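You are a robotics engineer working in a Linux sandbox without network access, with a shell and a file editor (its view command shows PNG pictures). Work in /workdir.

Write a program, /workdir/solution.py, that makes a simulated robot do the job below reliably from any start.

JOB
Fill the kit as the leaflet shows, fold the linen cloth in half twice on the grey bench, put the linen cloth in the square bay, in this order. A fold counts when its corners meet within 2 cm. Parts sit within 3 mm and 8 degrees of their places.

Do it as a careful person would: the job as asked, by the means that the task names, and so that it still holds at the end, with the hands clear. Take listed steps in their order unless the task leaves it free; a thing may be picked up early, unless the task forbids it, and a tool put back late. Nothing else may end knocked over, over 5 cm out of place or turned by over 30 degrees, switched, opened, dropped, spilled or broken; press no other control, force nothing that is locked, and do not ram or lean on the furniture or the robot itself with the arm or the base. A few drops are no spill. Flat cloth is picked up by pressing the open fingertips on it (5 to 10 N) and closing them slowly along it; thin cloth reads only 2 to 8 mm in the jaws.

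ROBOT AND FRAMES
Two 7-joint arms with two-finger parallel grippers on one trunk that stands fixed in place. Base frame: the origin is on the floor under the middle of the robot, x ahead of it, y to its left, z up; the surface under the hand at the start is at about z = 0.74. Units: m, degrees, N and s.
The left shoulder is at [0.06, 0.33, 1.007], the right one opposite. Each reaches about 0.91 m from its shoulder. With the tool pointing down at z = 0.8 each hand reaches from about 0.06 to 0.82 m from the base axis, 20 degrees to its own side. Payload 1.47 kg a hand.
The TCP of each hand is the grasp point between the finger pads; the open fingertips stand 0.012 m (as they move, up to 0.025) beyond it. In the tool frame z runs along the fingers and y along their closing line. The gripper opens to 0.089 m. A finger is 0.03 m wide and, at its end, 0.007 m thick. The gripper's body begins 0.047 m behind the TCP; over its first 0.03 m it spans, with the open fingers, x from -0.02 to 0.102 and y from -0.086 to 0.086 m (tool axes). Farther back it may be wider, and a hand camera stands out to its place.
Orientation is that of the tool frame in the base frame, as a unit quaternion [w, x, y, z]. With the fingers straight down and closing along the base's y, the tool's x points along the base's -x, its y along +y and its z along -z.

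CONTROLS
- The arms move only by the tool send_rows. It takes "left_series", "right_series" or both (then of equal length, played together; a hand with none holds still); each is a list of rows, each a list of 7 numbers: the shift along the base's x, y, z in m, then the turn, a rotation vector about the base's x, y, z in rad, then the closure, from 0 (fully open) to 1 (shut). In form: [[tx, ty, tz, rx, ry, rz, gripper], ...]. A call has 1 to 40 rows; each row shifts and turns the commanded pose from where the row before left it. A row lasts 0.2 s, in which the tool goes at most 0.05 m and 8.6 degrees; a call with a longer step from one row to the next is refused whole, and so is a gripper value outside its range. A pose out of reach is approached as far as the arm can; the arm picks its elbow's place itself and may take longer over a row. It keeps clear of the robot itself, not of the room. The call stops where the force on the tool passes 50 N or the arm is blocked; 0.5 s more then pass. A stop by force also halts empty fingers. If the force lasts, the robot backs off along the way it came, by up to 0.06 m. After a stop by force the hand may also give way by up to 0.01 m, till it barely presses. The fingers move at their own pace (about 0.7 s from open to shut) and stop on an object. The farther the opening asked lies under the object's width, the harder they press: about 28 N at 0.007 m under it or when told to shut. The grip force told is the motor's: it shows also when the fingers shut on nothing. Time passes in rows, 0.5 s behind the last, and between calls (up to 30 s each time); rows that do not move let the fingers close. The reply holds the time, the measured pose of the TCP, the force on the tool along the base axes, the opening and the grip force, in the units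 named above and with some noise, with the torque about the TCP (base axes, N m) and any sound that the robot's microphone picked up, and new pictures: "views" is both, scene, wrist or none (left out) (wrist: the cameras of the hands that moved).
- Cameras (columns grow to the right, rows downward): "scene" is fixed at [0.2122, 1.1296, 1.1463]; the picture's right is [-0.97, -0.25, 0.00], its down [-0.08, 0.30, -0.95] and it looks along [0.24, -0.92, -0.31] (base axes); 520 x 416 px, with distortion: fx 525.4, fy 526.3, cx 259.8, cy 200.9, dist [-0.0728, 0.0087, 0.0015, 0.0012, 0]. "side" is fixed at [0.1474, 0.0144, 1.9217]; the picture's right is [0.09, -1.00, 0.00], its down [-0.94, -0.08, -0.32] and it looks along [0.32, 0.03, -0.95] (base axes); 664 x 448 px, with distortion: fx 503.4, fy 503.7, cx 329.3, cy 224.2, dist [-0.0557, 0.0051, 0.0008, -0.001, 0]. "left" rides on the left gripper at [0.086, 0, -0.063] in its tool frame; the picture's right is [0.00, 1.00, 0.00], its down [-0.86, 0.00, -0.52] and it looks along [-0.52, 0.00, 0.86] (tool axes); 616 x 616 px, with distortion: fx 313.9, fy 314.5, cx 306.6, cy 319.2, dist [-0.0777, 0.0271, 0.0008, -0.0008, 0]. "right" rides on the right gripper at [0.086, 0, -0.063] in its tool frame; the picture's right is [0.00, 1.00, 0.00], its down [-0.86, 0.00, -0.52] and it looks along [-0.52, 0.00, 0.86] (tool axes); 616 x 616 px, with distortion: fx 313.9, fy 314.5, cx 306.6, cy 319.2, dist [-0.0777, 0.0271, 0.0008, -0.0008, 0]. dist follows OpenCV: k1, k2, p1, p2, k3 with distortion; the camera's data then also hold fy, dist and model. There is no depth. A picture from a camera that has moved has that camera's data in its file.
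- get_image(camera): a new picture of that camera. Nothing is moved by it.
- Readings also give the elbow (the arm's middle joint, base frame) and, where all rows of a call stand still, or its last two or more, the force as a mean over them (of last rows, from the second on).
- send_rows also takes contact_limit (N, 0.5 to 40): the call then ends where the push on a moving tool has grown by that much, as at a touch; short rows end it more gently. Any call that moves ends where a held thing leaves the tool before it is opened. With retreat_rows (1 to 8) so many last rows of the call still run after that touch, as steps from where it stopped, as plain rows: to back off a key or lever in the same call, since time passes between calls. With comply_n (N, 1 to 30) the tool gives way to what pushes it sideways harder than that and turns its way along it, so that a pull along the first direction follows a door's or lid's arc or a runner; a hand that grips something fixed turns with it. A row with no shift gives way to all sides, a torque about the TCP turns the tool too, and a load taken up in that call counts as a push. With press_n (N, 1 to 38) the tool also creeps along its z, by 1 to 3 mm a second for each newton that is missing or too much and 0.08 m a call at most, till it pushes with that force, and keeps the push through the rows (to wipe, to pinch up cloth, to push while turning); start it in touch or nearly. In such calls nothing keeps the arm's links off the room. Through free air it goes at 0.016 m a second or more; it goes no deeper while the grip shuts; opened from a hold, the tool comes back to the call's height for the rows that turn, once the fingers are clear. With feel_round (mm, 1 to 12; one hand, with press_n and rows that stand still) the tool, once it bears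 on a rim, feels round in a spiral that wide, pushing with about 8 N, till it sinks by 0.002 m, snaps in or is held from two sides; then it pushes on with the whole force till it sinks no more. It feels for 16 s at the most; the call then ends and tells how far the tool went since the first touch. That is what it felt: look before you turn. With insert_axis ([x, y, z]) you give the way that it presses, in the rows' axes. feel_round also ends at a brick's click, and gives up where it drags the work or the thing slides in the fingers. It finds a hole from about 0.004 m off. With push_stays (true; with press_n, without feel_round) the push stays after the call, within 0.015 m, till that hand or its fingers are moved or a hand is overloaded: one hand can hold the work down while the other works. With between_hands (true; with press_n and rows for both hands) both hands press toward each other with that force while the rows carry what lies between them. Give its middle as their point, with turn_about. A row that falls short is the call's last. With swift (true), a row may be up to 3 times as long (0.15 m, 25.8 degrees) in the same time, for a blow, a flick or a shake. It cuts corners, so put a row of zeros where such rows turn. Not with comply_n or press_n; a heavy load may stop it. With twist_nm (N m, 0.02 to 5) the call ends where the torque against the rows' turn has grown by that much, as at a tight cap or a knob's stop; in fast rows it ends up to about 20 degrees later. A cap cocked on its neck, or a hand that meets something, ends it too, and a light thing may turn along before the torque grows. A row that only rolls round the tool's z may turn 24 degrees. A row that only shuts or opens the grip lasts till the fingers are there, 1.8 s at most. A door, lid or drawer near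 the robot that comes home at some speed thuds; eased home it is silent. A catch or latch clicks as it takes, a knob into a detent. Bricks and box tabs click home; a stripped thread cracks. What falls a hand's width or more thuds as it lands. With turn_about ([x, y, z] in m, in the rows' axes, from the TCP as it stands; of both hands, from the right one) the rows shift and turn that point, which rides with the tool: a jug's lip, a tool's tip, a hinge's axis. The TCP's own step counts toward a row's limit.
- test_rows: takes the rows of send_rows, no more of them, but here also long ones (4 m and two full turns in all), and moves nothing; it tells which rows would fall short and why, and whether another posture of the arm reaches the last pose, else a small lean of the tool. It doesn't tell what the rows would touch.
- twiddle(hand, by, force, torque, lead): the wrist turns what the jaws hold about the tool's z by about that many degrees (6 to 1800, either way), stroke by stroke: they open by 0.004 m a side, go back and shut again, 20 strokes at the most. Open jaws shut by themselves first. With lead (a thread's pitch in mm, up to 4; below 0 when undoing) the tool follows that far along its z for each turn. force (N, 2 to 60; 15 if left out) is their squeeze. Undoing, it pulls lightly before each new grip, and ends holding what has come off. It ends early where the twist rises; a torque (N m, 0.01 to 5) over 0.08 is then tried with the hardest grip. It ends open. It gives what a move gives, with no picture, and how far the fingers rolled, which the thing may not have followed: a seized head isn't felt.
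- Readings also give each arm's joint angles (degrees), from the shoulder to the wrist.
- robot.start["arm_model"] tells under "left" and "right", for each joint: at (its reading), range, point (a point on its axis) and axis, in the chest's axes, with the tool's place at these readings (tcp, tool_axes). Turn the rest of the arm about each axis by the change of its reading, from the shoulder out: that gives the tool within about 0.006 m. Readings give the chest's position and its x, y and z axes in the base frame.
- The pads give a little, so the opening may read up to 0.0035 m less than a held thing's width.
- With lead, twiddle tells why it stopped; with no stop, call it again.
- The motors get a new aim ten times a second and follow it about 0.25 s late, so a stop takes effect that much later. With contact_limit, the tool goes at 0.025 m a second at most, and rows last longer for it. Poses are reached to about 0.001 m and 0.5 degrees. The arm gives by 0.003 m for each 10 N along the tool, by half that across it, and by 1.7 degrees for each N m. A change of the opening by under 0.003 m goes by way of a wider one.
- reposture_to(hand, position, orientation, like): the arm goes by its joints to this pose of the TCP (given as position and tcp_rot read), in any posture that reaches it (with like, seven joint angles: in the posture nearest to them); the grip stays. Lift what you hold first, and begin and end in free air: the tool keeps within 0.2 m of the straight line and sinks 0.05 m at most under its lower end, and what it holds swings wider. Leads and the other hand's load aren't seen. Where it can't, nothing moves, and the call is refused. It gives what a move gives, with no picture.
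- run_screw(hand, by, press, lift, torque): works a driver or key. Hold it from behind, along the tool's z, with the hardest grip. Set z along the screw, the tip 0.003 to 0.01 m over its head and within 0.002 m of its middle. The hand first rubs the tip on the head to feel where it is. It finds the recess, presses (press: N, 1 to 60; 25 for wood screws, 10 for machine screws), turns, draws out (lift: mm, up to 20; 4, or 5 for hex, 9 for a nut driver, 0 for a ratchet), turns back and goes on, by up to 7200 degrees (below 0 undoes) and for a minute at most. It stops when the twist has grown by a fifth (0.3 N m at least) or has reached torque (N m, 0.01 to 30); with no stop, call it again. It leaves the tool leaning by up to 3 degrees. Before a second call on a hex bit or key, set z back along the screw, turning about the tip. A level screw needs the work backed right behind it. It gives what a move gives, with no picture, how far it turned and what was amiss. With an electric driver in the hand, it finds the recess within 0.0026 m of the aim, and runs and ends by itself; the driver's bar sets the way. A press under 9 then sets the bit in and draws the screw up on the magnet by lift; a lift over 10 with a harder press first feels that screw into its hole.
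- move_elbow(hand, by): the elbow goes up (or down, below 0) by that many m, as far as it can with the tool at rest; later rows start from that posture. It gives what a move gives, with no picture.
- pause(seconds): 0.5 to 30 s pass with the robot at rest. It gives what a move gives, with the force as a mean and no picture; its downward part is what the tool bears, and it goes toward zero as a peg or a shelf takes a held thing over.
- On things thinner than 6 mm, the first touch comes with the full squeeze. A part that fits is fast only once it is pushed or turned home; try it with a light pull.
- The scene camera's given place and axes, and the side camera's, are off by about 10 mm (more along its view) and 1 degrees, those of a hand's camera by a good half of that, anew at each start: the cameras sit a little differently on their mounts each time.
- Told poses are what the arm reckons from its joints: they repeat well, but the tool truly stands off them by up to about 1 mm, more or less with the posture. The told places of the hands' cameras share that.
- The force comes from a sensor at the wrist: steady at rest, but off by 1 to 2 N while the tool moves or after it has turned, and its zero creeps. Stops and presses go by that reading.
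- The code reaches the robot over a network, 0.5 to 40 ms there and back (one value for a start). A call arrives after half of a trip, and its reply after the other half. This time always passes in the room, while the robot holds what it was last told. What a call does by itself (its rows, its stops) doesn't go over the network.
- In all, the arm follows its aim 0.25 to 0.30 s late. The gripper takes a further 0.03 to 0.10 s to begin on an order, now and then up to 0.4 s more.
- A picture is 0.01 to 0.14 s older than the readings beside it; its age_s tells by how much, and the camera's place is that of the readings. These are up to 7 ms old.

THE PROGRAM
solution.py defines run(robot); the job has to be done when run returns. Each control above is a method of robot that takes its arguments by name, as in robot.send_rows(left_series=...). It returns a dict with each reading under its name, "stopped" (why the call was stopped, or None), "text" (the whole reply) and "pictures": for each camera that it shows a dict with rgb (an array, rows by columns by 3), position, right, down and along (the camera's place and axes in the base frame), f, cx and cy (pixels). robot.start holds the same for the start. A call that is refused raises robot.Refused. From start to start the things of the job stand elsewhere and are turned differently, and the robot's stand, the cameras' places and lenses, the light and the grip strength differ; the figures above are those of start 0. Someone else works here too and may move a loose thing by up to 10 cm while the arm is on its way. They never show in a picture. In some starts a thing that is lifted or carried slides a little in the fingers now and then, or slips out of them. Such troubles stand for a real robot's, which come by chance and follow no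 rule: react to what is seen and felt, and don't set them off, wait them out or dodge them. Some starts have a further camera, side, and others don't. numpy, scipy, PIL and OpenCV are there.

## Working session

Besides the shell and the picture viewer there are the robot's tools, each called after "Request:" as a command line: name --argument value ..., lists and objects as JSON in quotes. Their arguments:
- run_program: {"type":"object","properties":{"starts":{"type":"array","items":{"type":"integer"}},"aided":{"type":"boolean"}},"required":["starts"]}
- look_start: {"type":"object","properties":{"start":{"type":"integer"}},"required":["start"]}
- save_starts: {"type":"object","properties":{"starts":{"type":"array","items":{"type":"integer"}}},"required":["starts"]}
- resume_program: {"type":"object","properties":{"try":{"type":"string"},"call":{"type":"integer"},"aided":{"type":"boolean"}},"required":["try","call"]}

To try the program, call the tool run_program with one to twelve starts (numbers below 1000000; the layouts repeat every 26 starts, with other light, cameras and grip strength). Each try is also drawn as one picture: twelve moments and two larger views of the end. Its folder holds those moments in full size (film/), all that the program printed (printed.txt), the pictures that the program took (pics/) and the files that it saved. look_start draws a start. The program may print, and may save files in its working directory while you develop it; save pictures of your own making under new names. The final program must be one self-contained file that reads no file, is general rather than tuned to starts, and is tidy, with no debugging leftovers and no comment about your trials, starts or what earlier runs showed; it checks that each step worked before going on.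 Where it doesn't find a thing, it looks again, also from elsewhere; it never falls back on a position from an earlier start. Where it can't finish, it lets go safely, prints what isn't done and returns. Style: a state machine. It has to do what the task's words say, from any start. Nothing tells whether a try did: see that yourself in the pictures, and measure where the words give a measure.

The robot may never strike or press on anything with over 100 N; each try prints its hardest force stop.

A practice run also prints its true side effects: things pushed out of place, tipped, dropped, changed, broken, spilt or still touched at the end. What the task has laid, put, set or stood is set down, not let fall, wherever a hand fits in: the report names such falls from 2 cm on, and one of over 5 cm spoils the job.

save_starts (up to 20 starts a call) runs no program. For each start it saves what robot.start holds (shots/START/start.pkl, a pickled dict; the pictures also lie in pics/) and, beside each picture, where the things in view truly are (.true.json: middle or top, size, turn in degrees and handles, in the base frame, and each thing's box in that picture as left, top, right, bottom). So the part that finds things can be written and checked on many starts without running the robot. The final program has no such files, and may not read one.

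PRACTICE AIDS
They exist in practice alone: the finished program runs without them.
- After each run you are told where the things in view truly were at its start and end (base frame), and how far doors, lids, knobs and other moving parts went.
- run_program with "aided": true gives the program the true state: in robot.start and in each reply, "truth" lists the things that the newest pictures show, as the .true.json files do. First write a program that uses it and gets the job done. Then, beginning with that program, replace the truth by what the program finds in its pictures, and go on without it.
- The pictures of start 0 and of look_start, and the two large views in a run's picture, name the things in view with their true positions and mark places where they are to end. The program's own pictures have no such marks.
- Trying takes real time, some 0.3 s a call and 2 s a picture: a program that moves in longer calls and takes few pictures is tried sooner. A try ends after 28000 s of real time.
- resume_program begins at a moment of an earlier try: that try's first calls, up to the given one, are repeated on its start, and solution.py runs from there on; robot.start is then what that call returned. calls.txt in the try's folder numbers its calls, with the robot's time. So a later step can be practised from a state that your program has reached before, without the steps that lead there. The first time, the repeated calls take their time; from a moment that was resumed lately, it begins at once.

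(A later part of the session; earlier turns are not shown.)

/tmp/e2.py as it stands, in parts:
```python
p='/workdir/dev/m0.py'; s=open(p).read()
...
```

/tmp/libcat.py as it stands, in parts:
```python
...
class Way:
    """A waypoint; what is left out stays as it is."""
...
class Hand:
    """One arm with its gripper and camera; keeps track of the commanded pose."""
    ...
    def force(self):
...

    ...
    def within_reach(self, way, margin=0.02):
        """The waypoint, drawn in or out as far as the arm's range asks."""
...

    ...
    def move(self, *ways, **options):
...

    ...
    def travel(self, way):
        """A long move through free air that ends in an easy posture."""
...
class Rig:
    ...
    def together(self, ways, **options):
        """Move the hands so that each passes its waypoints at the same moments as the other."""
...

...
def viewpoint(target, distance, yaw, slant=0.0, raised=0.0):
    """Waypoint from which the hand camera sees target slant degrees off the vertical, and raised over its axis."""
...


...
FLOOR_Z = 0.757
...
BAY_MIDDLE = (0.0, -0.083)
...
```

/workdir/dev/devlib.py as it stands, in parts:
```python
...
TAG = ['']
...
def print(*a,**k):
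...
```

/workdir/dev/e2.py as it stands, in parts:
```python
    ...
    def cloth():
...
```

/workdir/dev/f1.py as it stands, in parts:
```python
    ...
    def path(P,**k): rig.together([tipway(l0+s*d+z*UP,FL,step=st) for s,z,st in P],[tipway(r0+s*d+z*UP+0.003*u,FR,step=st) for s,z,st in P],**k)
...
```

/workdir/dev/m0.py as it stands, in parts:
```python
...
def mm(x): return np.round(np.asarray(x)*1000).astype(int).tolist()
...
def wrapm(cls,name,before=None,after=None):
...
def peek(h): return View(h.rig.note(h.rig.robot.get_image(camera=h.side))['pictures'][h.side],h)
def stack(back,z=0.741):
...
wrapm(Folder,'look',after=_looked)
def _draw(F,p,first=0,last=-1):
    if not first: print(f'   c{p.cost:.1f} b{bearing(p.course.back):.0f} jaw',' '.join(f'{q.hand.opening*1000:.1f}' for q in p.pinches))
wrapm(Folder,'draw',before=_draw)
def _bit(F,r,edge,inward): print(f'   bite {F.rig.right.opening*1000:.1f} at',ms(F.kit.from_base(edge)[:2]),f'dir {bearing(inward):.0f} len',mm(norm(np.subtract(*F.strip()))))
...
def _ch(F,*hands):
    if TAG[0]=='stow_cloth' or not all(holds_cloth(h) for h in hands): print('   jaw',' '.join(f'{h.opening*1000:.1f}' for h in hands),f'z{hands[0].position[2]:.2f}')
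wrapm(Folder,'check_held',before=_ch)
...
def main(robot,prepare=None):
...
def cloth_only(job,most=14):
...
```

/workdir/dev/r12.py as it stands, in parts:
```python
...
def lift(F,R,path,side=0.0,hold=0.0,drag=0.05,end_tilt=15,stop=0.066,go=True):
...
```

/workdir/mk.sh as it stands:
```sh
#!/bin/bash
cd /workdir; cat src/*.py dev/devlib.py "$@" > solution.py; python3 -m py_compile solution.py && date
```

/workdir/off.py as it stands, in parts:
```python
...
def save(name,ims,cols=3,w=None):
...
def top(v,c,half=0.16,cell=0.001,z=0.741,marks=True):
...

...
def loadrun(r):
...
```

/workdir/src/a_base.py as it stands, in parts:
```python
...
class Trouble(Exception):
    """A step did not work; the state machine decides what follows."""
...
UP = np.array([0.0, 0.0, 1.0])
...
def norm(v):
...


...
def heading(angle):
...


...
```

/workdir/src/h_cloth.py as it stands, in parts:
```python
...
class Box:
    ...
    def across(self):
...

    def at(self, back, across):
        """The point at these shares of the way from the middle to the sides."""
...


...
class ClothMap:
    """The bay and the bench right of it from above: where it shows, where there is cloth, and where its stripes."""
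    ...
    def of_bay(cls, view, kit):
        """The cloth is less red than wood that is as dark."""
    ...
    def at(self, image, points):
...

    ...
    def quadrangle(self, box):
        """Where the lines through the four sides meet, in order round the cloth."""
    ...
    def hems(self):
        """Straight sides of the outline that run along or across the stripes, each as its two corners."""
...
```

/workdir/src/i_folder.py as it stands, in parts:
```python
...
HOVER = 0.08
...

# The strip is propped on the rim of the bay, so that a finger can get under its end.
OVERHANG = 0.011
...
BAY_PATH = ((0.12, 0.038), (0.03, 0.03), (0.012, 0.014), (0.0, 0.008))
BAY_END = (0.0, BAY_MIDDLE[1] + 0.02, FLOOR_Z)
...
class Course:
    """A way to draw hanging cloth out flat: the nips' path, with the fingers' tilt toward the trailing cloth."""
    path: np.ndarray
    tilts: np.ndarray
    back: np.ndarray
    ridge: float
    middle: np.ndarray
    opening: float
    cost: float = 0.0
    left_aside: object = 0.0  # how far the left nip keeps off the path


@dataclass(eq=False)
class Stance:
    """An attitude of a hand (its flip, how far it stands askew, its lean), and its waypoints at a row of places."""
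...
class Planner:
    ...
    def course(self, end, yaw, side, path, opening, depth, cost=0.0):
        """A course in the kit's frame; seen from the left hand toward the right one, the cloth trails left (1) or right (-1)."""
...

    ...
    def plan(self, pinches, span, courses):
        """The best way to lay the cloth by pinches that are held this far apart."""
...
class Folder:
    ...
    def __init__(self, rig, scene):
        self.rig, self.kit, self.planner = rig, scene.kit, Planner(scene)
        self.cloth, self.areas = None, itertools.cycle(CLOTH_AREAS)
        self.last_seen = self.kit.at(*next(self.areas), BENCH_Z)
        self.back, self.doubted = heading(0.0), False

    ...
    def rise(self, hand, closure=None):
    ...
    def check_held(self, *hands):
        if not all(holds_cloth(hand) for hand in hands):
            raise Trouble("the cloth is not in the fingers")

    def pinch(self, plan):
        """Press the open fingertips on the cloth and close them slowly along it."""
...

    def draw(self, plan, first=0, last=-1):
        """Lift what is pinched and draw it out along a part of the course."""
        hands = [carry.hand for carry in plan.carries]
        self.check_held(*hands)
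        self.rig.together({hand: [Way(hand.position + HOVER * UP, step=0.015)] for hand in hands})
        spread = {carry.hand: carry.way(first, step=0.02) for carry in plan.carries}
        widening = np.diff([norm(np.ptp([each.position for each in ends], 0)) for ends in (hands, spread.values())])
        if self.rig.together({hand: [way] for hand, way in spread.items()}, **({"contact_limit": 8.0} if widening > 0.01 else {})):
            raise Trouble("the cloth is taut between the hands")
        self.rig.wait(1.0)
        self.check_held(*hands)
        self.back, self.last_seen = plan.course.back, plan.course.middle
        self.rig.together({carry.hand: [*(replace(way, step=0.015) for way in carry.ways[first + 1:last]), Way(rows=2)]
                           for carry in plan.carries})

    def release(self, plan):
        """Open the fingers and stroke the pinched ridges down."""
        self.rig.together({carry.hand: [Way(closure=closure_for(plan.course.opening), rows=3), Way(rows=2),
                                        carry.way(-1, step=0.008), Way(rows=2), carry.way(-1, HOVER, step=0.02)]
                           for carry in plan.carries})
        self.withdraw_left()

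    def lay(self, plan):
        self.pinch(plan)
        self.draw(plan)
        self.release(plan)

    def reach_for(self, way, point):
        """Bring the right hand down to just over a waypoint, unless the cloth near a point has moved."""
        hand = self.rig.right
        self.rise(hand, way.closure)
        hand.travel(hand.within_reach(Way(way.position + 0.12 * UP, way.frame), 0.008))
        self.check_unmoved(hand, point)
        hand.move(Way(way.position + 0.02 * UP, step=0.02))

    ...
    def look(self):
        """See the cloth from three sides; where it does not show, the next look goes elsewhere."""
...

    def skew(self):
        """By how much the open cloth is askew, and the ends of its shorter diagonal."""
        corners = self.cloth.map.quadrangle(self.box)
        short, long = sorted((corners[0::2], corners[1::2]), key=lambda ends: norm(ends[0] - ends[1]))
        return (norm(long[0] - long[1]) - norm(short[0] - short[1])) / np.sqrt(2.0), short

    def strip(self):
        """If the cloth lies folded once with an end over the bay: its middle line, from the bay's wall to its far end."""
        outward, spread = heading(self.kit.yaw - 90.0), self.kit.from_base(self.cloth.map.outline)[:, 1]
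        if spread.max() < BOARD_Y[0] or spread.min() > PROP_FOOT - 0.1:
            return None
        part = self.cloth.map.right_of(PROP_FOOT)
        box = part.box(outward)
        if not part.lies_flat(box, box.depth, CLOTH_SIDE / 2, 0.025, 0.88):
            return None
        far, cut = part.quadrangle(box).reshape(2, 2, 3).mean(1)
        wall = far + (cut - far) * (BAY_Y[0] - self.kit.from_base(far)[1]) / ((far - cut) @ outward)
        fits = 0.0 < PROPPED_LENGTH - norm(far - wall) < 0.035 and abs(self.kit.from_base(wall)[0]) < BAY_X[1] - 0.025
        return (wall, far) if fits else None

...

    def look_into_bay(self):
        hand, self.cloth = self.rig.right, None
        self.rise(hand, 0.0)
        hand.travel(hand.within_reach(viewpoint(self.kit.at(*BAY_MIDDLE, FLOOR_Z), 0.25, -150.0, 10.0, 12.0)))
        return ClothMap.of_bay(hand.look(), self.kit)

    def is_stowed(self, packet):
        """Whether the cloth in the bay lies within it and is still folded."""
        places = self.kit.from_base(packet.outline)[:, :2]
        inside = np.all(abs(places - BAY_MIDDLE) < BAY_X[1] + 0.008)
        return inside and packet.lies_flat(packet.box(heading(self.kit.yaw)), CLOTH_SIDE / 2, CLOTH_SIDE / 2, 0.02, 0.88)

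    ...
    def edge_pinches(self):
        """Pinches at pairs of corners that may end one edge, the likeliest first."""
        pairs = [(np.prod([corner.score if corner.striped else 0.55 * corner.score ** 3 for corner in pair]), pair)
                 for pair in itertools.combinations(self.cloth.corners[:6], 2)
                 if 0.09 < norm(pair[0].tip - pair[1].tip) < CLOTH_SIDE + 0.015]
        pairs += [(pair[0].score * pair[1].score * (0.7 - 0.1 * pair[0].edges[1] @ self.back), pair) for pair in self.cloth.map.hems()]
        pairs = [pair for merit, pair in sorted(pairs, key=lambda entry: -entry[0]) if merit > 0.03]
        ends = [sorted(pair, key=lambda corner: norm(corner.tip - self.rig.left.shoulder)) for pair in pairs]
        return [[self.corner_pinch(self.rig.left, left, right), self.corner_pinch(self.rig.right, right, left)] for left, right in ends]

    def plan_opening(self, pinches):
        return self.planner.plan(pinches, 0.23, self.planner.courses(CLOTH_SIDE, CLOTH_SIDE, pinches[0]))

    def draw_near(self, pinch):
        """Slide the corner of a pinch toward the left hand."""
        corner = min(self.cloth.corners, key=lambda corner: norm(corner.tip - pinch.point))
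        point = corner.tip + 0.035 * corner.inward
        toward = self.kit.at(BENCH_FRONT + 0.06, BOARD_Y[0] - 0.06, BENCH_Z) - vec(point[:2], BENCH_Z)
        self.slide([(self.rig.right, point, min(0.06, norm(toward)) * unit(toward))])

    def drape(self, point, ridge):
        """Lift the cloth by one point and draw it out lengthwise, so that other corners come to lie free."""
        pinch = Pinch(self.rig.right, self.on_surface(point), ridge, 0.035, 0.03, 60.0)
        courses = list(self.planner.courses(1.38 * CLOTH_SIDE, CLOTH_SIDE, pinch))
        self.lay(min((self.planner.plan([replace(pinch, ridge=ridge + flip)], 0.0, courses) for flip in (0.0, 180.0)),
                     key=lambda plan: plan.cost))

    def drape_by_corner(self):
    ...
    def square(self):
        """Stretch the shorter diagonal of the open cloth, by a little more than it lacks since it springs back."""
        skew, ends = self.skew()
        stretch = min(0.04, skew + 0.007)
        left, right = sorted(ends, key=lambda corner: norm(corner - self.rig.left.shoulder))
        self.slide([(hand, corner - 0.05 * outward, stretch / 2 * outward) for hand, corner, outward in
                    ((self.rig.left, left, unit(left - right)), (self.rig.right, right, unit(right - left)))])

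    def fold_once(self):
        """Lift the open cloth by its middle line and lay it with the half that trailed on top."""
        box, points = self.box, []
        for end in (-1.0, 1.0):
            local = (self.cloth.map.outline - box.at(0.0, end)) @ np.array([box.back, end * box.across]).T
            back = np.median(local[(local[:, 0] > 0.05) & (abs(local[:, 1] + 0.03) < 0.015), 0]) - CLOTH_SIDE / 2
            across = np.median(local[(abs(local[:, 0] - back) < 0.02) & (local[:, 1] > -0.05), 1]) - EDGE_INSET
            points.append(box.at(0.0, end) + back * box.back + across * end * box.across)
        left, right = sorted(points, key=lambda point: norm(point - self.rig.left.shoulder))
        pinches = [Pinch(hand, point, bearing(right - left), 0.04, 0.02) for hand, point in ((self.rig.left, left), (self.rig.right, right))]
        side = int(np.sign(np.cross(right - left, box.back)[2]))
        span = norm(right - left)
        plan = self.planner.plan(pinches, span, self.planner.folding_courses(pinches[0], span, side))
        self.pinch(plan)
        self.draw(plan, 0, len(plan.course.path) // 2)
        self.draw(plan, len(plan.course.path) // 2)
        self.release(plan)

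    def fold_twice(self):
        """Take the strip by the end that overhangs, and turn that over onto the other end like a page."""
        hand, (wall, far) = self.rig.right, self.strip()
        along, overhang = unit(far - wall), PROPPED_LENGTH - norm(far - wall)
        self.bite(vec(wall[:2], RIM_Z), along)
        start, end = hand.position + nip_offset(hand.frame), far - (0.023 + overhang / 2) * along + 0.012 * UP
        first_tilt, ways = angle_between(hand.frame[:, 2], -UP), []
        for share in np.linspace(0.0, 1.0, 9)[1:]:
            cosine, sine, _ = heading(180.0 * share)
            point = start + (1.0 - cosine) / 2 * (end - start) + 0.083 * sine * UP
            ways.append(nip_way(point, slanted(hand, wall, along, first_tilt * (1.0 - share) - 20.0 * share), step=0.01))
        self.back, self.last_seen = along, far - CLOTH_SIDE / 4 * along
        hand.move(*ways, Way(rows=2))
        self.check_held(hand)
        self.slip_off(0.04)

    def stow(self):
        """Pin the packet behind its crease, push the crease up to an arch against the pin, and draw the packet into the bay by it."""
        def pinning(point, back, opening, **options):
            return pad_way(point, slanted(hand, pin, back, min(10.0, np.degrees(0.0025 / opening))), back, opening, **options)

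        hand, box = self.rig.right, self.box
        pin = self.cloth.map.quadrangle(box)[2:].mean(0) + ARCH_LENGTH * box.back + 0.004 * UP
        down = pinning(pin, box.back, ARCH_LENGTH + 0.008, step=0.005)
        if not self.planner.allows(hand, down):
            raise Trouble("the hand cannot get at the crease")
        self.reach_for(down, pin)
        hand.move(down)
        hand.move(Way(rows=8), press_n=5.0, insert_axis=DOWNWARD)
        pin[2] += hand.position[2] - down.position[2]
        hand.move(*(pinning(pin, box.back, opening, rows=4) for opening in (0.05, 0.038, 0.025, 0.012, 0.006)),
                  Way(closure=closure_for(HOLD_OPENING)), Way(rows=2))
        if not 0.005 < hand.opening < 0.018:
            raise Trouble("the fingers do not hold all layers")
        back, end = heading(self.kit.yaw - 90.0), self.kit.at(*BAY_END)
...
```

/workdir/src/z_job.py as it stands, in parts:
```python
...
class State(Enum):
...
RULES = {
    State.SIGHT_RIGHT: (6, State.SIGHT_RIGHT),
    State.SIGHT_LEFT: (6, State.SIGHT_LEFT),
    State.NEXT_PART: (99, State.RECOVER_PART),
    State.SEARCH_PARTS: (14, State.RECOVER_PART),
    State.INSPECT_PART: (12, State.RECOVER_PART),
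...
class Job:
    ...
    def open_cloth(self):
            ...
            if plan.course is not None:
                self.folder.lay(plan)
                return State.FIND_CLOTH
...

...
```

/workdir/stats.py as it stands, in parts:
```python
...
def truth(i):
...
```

```bash
cd /workdir; cat > /tmp/a.py <<'EOF'
from off import *
ims=[]
for r in (8,10,19,20):
    V,kit=loadrun(f'104_start{r}'); v=[v for v in V if v.tag.startswith('check_bay')][-1]
    ims.append(top(v,kit.at(*BAY_MIDDLE,0),0.12,0.0007,FLOOR_Z+0.004))
for r in (3,4,15,17):
    V,kit=loadrun(f'104_start{r}'); i=[k for k,v in enumerate(V) if v.tag.startswith('stow')][0]; v=V[i+2]
    ims.append(top(v,v.truth['linen cloth']['centre'],0.12,0.0007))
save('a',ims,4)
EOF
./py /tmp/a.py; grep -n -i "opening" runs/104_start3/calls.txt | head -3; sed -n 125,140p runs/104_start3/calls.txt | cut -c1-150; ls runs/104_start7 runs/104_start7/film
```

```text
125 265.4 s reposture_to
126 269.8 s send_rows
127 270.9 s send_rows
128 271.9 s pause
129 271.9 s get_image
130 274.6 s send_rows
131 285.6 s send_rows
132 287.3 s send_rows
133 289.2 s send_rows
134 292.1 s send_rows
135 295.9 s send_rows
136 298.1 s send_rows
137 299.7 s send_rows
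138 300.8 s send_rows
139 303.3 s reposture_to
140 306.2 s send_rows
runs/104_start7:
calls.txt
dev.txt
film
film.png
log.pkl
pics
printed.txt
solution.py

runs/104_start7/film:
00_0s.png
01_21s.png
02_32s.png
03_56s.png
04_79s.png
05_101s.png
06_114s.png
07_149s.png
08_169s.png
09_199s.png
10_223s.png
11_258s.png
```

View /workdir/v/a.png

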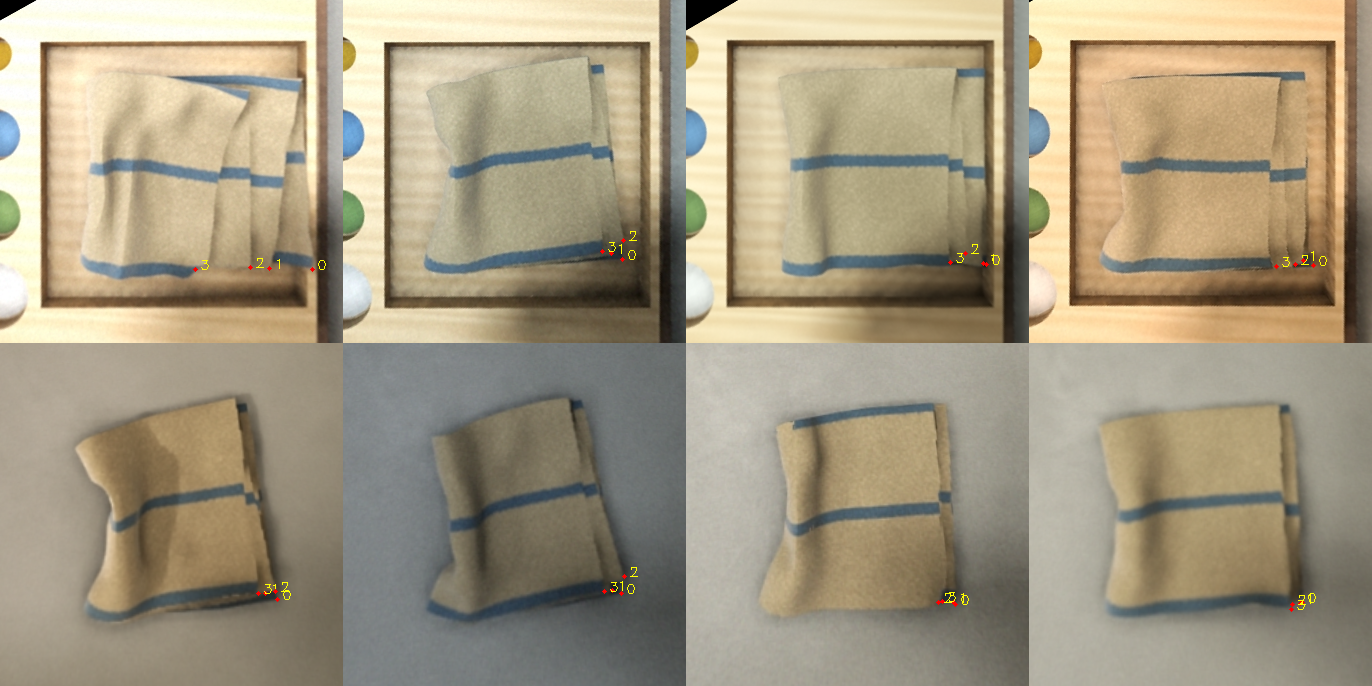

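```bash
cd /workdir; sed -n 28,75p runs/104_start7/calls.txt | tr '\n' ';' | sed 's/send_rows/s/g; s/reposture_to/r/g; s/ s / /g'; echo; python3 - <<'EOF'
import cv2,numpy as np
ims=[cv2.imread(f'/workdir/runs/104_start7/film/{n}.png') for n in ('03_56s','04_79s','07_149s','08_169s')]
print(ims[0].shape)
cv2.imwrite('/workdir/v/a.png',np.vstack([np.hstack(ims[:2]),np.hstack(ims[2:])]))
EOF
cat runs/104_start7/printed.txt | head
```

```text
28 45.1 s;29 46.8 s;30 47.8 pause;31 47.8 get_image;32 49.8 s;33 55.7 s;34 58.2 s;35 73.1 s;36 79.5 s;37 90.0 s;38 93.5 s;39 95.0 s;40 96.1 s;41 98.7 r;42 101.1 s;43 102.2 s;44 103.5 r;45 104.5 pause;46 104.5 get_image;47 106.7 r;48 107.7 pause;49 107.7 get_image;50 109.9 r;51 110.9 pause;52 110.9 get_image;53 114.4 s;54 116.7 r;55 117.4 s;56 119.4 r;57 124.3 s;58 125.2 s;59 126.2 pause;60 126.2 get_image;61 128.1 s;62 137.2 s;63 138.9 s;64 148.9 s;65 150.4 pause;66 158.9 s;67 164.2 s;68 165.3 s;69 168.6 r;70 170.7 s;71 171.9 s;72 173.5 r;73 174.5 pause;74 174.5 get_image;75 176.6 r;
(400, 640, 3)
```

View /workdir/v/a.png

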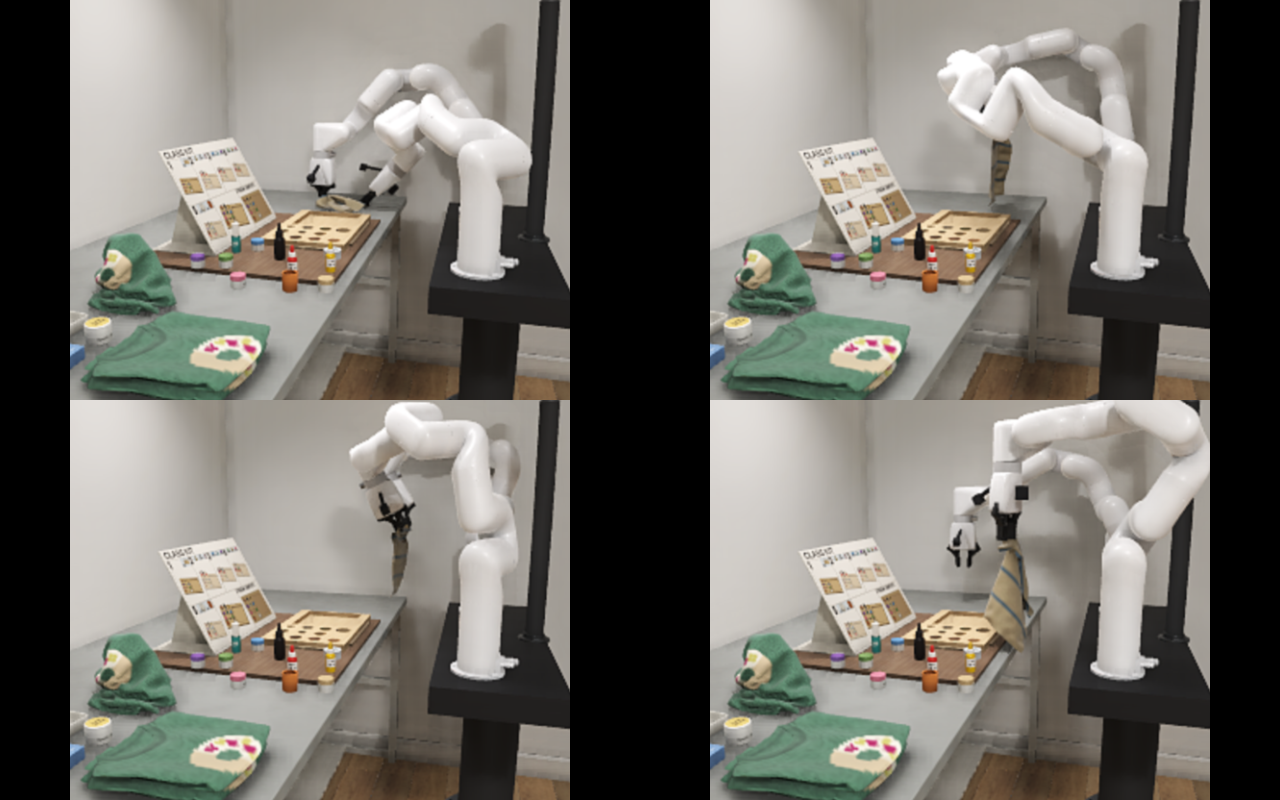

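```bash
cd /workdir; cat > /tmp/a.py <<'EOF'
from off import *
V,kit=loadrun('104_start7')
for v in V[8:16]:
    s=v.rig.state; print(v.tag,s['t'],s['left_opening'],s['left_gripper_force'],np.round(s['left_position'],3),np.round(s['left_tcp_rot'],2),'linen cloth' in v.truth)
EOF
./py /tmp/a.py; python3 - <<'EOF'
import cv2,numpy as np
ims=[cv2.imread(f'/workdir/runs/104_start7/film/{n}.png')[20:300,200:480] for n in ('08_169s','09_199s','11_258s')]
cv2.imwrite('/workdir/v/a.png',cv2.resize(np.hstack(ims),None,fx=1.5,fy=1.5,interpolation=cv2.INTER_CUBIC))
EOF
```

```text
find_cloth 104.5 0.0347 0.0 [0.361 0.5   1.06 ] [-0.  1. -0.  0.] True
find_cloth 107.7 0.0347 0.0 [0.361 0.5   1.06 ] [-0.  1. -0.  0.] True
find_cloth 110.9 0.0347 0.1 [0.361 0.5   1.06 ] [-0.  1. -0.  0.] True
open_cloth 126.2 0.0347 0.1 [ 0.416 -0.142  0.848] [ 0.1   0.59  0.8  -0.08] True
find_cloth 174.5 0.0347 0.1 [0.36 0.5  1.06] [ 0.  1. -0. -0.] True
find_cloth 177.7 0.0347 0.1 [0.36 0.5  1.06] [ 0.  1. -0. -0.] True
find_cloth 180.8 0.0347 0.0 [0.36 0.5  1.06] [ 0.  1. -0. -0.] True
find_cloth 184.7 0.0347 0.0 [0.36 0.5  1.06] [ 0.  1. -0. -0.] True
```

View /workdir/v/a.png

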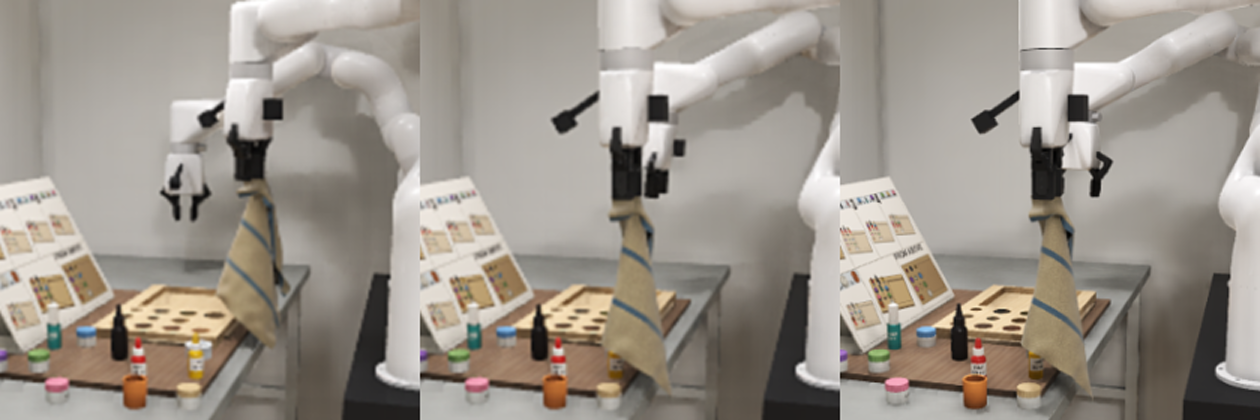

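```bash
cd /workdir; cat > /tmp/ed.py <<'EOF'
class F:
    def __init__(s,n): s.p='/workdir/'+(n if '/' in n else 'src/'+n); s.s=open(s.p).read()
    def sub(s,a,b,new):
        i=s.s.index(a); j=s.s.index(b,i) if b else len(s.s); s.s=s.s[:i]+new+s.s[j:]; s.w()
    def rep(s,a,b):
        assert a in s.s, a; s.s=s.s.replace(a,b); s.w()
    def w(s): open(s.p,'w').write(s.s)
EOF
cat > /tmp/edit.py <<'EOF'
from ed import F
f=F('i_folder.py')
f.rep('''    cost: float

    def way(self, index, lift=0.0, **options):
        return Way(self.ways[index].position + lift * UP, self.ways[index].frame, **options)
''','''    cost: float
    shift: object = 0.0

    def way(self, index, lift=0.0, **options):
        return Way(self.ways[index].position + self.shift + lift * UP, self.ways[index].frame, **options)
''')
f.sub('    def draw(self, plan','    def release','''    def lift(self, plan, first=0, **options):
        """Lift what is pinched to a waypoint of the course."""
        hands = [carry.hand for carry in plan.carries]
        self.check_held(*hands)
        self.rig.together({hand: [Way(hand.position + HOVER * UP, step=0.015)] for hand in hands})
        if self.rig.together({carry.hand: [carry.way(first, step=0.02), Way(rows=5)] for carry in plan.carries}, **options):
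            raise Trouble("the cloth is taut between the hands")
        self.check_held(*hands)

    def draw(self, plan, first=0, last=-1):
        """Draw the hanging cloth out along a part of the course."""
        self.back, self.last_seen, self.last_nip = plan.course.back, plan.course.middle, plan.course.path[-1]
        steps = range(len(plan.course.path))[first + 1:last]
        self.rig.together({carry.hand: [*(carry.way(index, step=0.015) for index in steps), Way(rows=2)] for carry in plan.carries})

''')
f.sub('    def lay(self, plan','    def reach_for','')
f.rep('''    def draw_near(self''','''    def open(self, plan):
        """Lift the cloth by two corners, part the hands until the edge between them is taut, and lay it."""
        carry = plan.carries[1]
        carry.shift = -0.05 * heading(plan.course.ridge)
        self.pinch(plan)
        self.lift(plan, contact_limit=20.0)
        carry.shift = 0.0
        carry.hand.move(carry.way(0, step=0.0015), contact_limit=4.0)
        carry.shift = carry.hand.position - carry.way(0).position
        self.draw(plan)
        self.release(plan)

    def draw_near(self''')
f.rep("self.planner.plan(pinches, 0.23, ","self.planner.plan(pinches, 0.235, ")
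f.rep('''        self.lay(min((self.planner.plan([replace(pinch, ridge=ridge + flip)], 0.0, courses) for flip in (0.0, 180.0)),
                     key=lambda plan: plan.cost))
''','''        plan = min((self.planner.plan([replace(pinch, ridge=ridge + flip)], 0.0, courses) for flip in (0.0, 180.0)),
                   key=lambda plan: plan.cost)
        for step in (self.pinch, self.lift, self.draw, self.release):
            step(plan)
''')
f.rep('''        self.draw(plan, 0, len(plan.course.path) // 2)
        self.draw(plan, len(plan.course.path) // 2)
''','''        for first, last in ((0, len(plan.course.path) // 2), (len(plan.course.path) // 2, -1)):
            self.lift(plan, first)
            self.draw(plan, first, last)
''')
f.rep("self.back, self.doubted = heading(0.0), False","self.back, self.last_nip, self.doubted = heading(0.0), np.zeros(3), False")
f.rep('''        pairs += [(pair[0].score * pair[1].score * (0.7 - 0.1 * pair[0].edges[1] @ self.back), pair) for pair in self.cloth.map.hems()]
        pairs = [pair for merit, pair in sorted(pairs, key=lambda entry: -entry[0]) if merit > 0.03]
        ends = [sorted(pair, key=lambda corner: norm(corner.tip - self.rig.left.shoulder)) for pair in pairs]
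''','''        pairs += [(0.6 * pair[0].score * pair[1].score, pair) for pair in self.cloth.map.hems()]
        pairs = [(merit * (0.25 if norm((pair[0].tip + pair[1].tip) / 2 - self.last_nip) < 0.06 else 1.0), pair) for merit, pair in pairs]
        ends = [sorted(pair, key=lambda corner: norm(corner.tip - self.rig.left.shoulder))
                for merit, pair in sorted(pairs, key=lambda entry: -entry[0]) if merit > 0.02]
''')
f.rep('''that may end one edge, the likeliest first."""''','''that may end one edge, the likeliest first; the edge that was last held counts for less."""''')
f.sub('    def skew(self)','    def strip(self)','''    def skew(self):
        """What one diagonal of the open cloth lacks for the layers to come to lie even, and its ends."""
        box = self.box
        corners = self.cloth.map.quadrangle(box)
        diagonals = [corners[0::2], corners[1::2]][::1 if box.across[1] > 0.0 else -1]
        first, second = (norm(ends[0] - ends[1]) / np.sqrt(2.0) for ends in diagonals)
        return abs(first + FOLDING_SHEAR - second), diagonals[int(first + FOLDING_SHEAR > second)]

''')
f.rep("stretch = min(0.04, skew + 0.007)","stretch = min(0.04, skew + 0.002)")
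f.rep("# The strip is propped on the rim","# Folding shears the cloth by this much, so it is first laid askew the other way.\nFOLDING_SHEAR = 0.008\n\n# The strip is propped on the rim")
f.rep("far - (0.023 + overhang / 2) * along + 0.012 * UP","far - (0.02 + overhang / 2) * along + 0.005 * self.back + 0.012 * UP")
f.sub("        if not 0.005 < hand.opening < 0.018:",None,'''        back, held = box.back, 0.003 < hand.opening < 0.018
        if held:
            back, end = heading(self.kit.yaw - 90.0), self.kit.at(*BAY_END)
            carried = [pinning(pin + 0.05 * UP - 0.04 * box.back, box.back, 0.006, step=0.005),
                       *(pinning(end + short * back + height * UP, back, 0.006, step=0.008) for short, height in BAY_PATH)]
            hand.move(*(replace(way, closure=None) for way in carried), Way(rows=2))
            self.check_held(hand)
            pin = end + 0.004 * UP
        hand.move(pinning(pin + 0.006 * UP, back, 0.045, rows=8), pinning(pin + 0.018 * UP, back, 0.06, rows=4),
                  pinning(pin + 0.08 * UP, back, 0.06, step=0.01))
        if not held:
            raise Trouble("the fingers did not get all layers")


''')
f.sub("    def look_into_bay","    def is_stowed",'''    def view_of_bay(self):
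        hand = self.rig.right
        self.rise(hand, 0.0)
        hand.travel(hand.within_reach(viewpoint(self.kit.at(*BAY_MIDDLE, FLOOR_Z), 0.25, -150.0, 10.0, 12.0)))
        return hand.look()

    def look_into_bay(self):
        self.cloth = None
        return ClothMap.of_bay(self.view_of_bay(), self.kit)

''')
f=F('z_job.py'); f.rep("self.folder.lay(plan)","self.folder.open(plan)")
f=F('dev/m0.py')
f.rep("def _draw(F,p,first=0,last=-1):","def _draw(F,p,first=0,**k):"); f.rep("wrapm(Folder,'draw',before=_draw)","""wrapm(Folder,'lift',before=_draw)
def _drw(F,p,*a):
    if TAG[0]=='open_cloth': print('   span',mm(0.235-norm(p.carries[1].shift)),'jaw',' '.join(f'{q.hand.opening*1000:.1f}' for q in p.pinches))
wrapm(Folder,'draw',before=_drw)""")
f.rep("    if TAG[0]=='stow_cloth' or not all","    if not all")
EOF
PYTHONPATH=/tmp python3 /tmp/edit.py
cat > dev/m1.py <<'EOF'
_mv=Hand.move
def mv(h,*w,**k):
    r=_mv(h,*w,**k)
    if TAG[0]=='stow_cloth' and (len(w)>2 or 'press_n' in k): peek(h); print(f'   {h.opening*1000:.1f} z{(h.position[2]-0.765)*1000:.1f} F{h.force[2]:.0f}',stack(heading(-90),0.741 if h.position[1]<JOB[0].folder.kit.middle[1]-0.2 else 0.758))
    return r
Hand.move=mv; JOB=[]
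def prep(job):
    JOB.append(job); cloth_only(job,8)
    sr=job.sight_right
    def sr2():
        s=sr(); TAG[0]='empty'; job.folder.view_of_bay(); return s
    job.sight_right=sr2
    def cb():
        if job.folds==2: job.folder.view_of_bay()
        return State.END
    job.check_bay=cb; job.give_up=lambda: State.END
    for s,n in ((State.FOLD_ONCE,1),(State.FOLD_TWICE,2),(State.STOW_CLOTH,1),(State.OPEN_CLOTH,3),(State.DRAPE_CLOTH,1)): RULES[s]=(n,RULES[s][1])
    for n in ('open_cloth','drape_cloth'):
        def w(f): return lambda: State.END if job.visits[State.FOLD_ONCE,None] else f()
        setattr(job,n,w(getattr(job,n)))
def run(robot): main(robot,prep)
EOF
./mk.sh dev/m0.py dev/m1.py
```

```text
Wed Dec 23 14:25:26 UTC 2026
```

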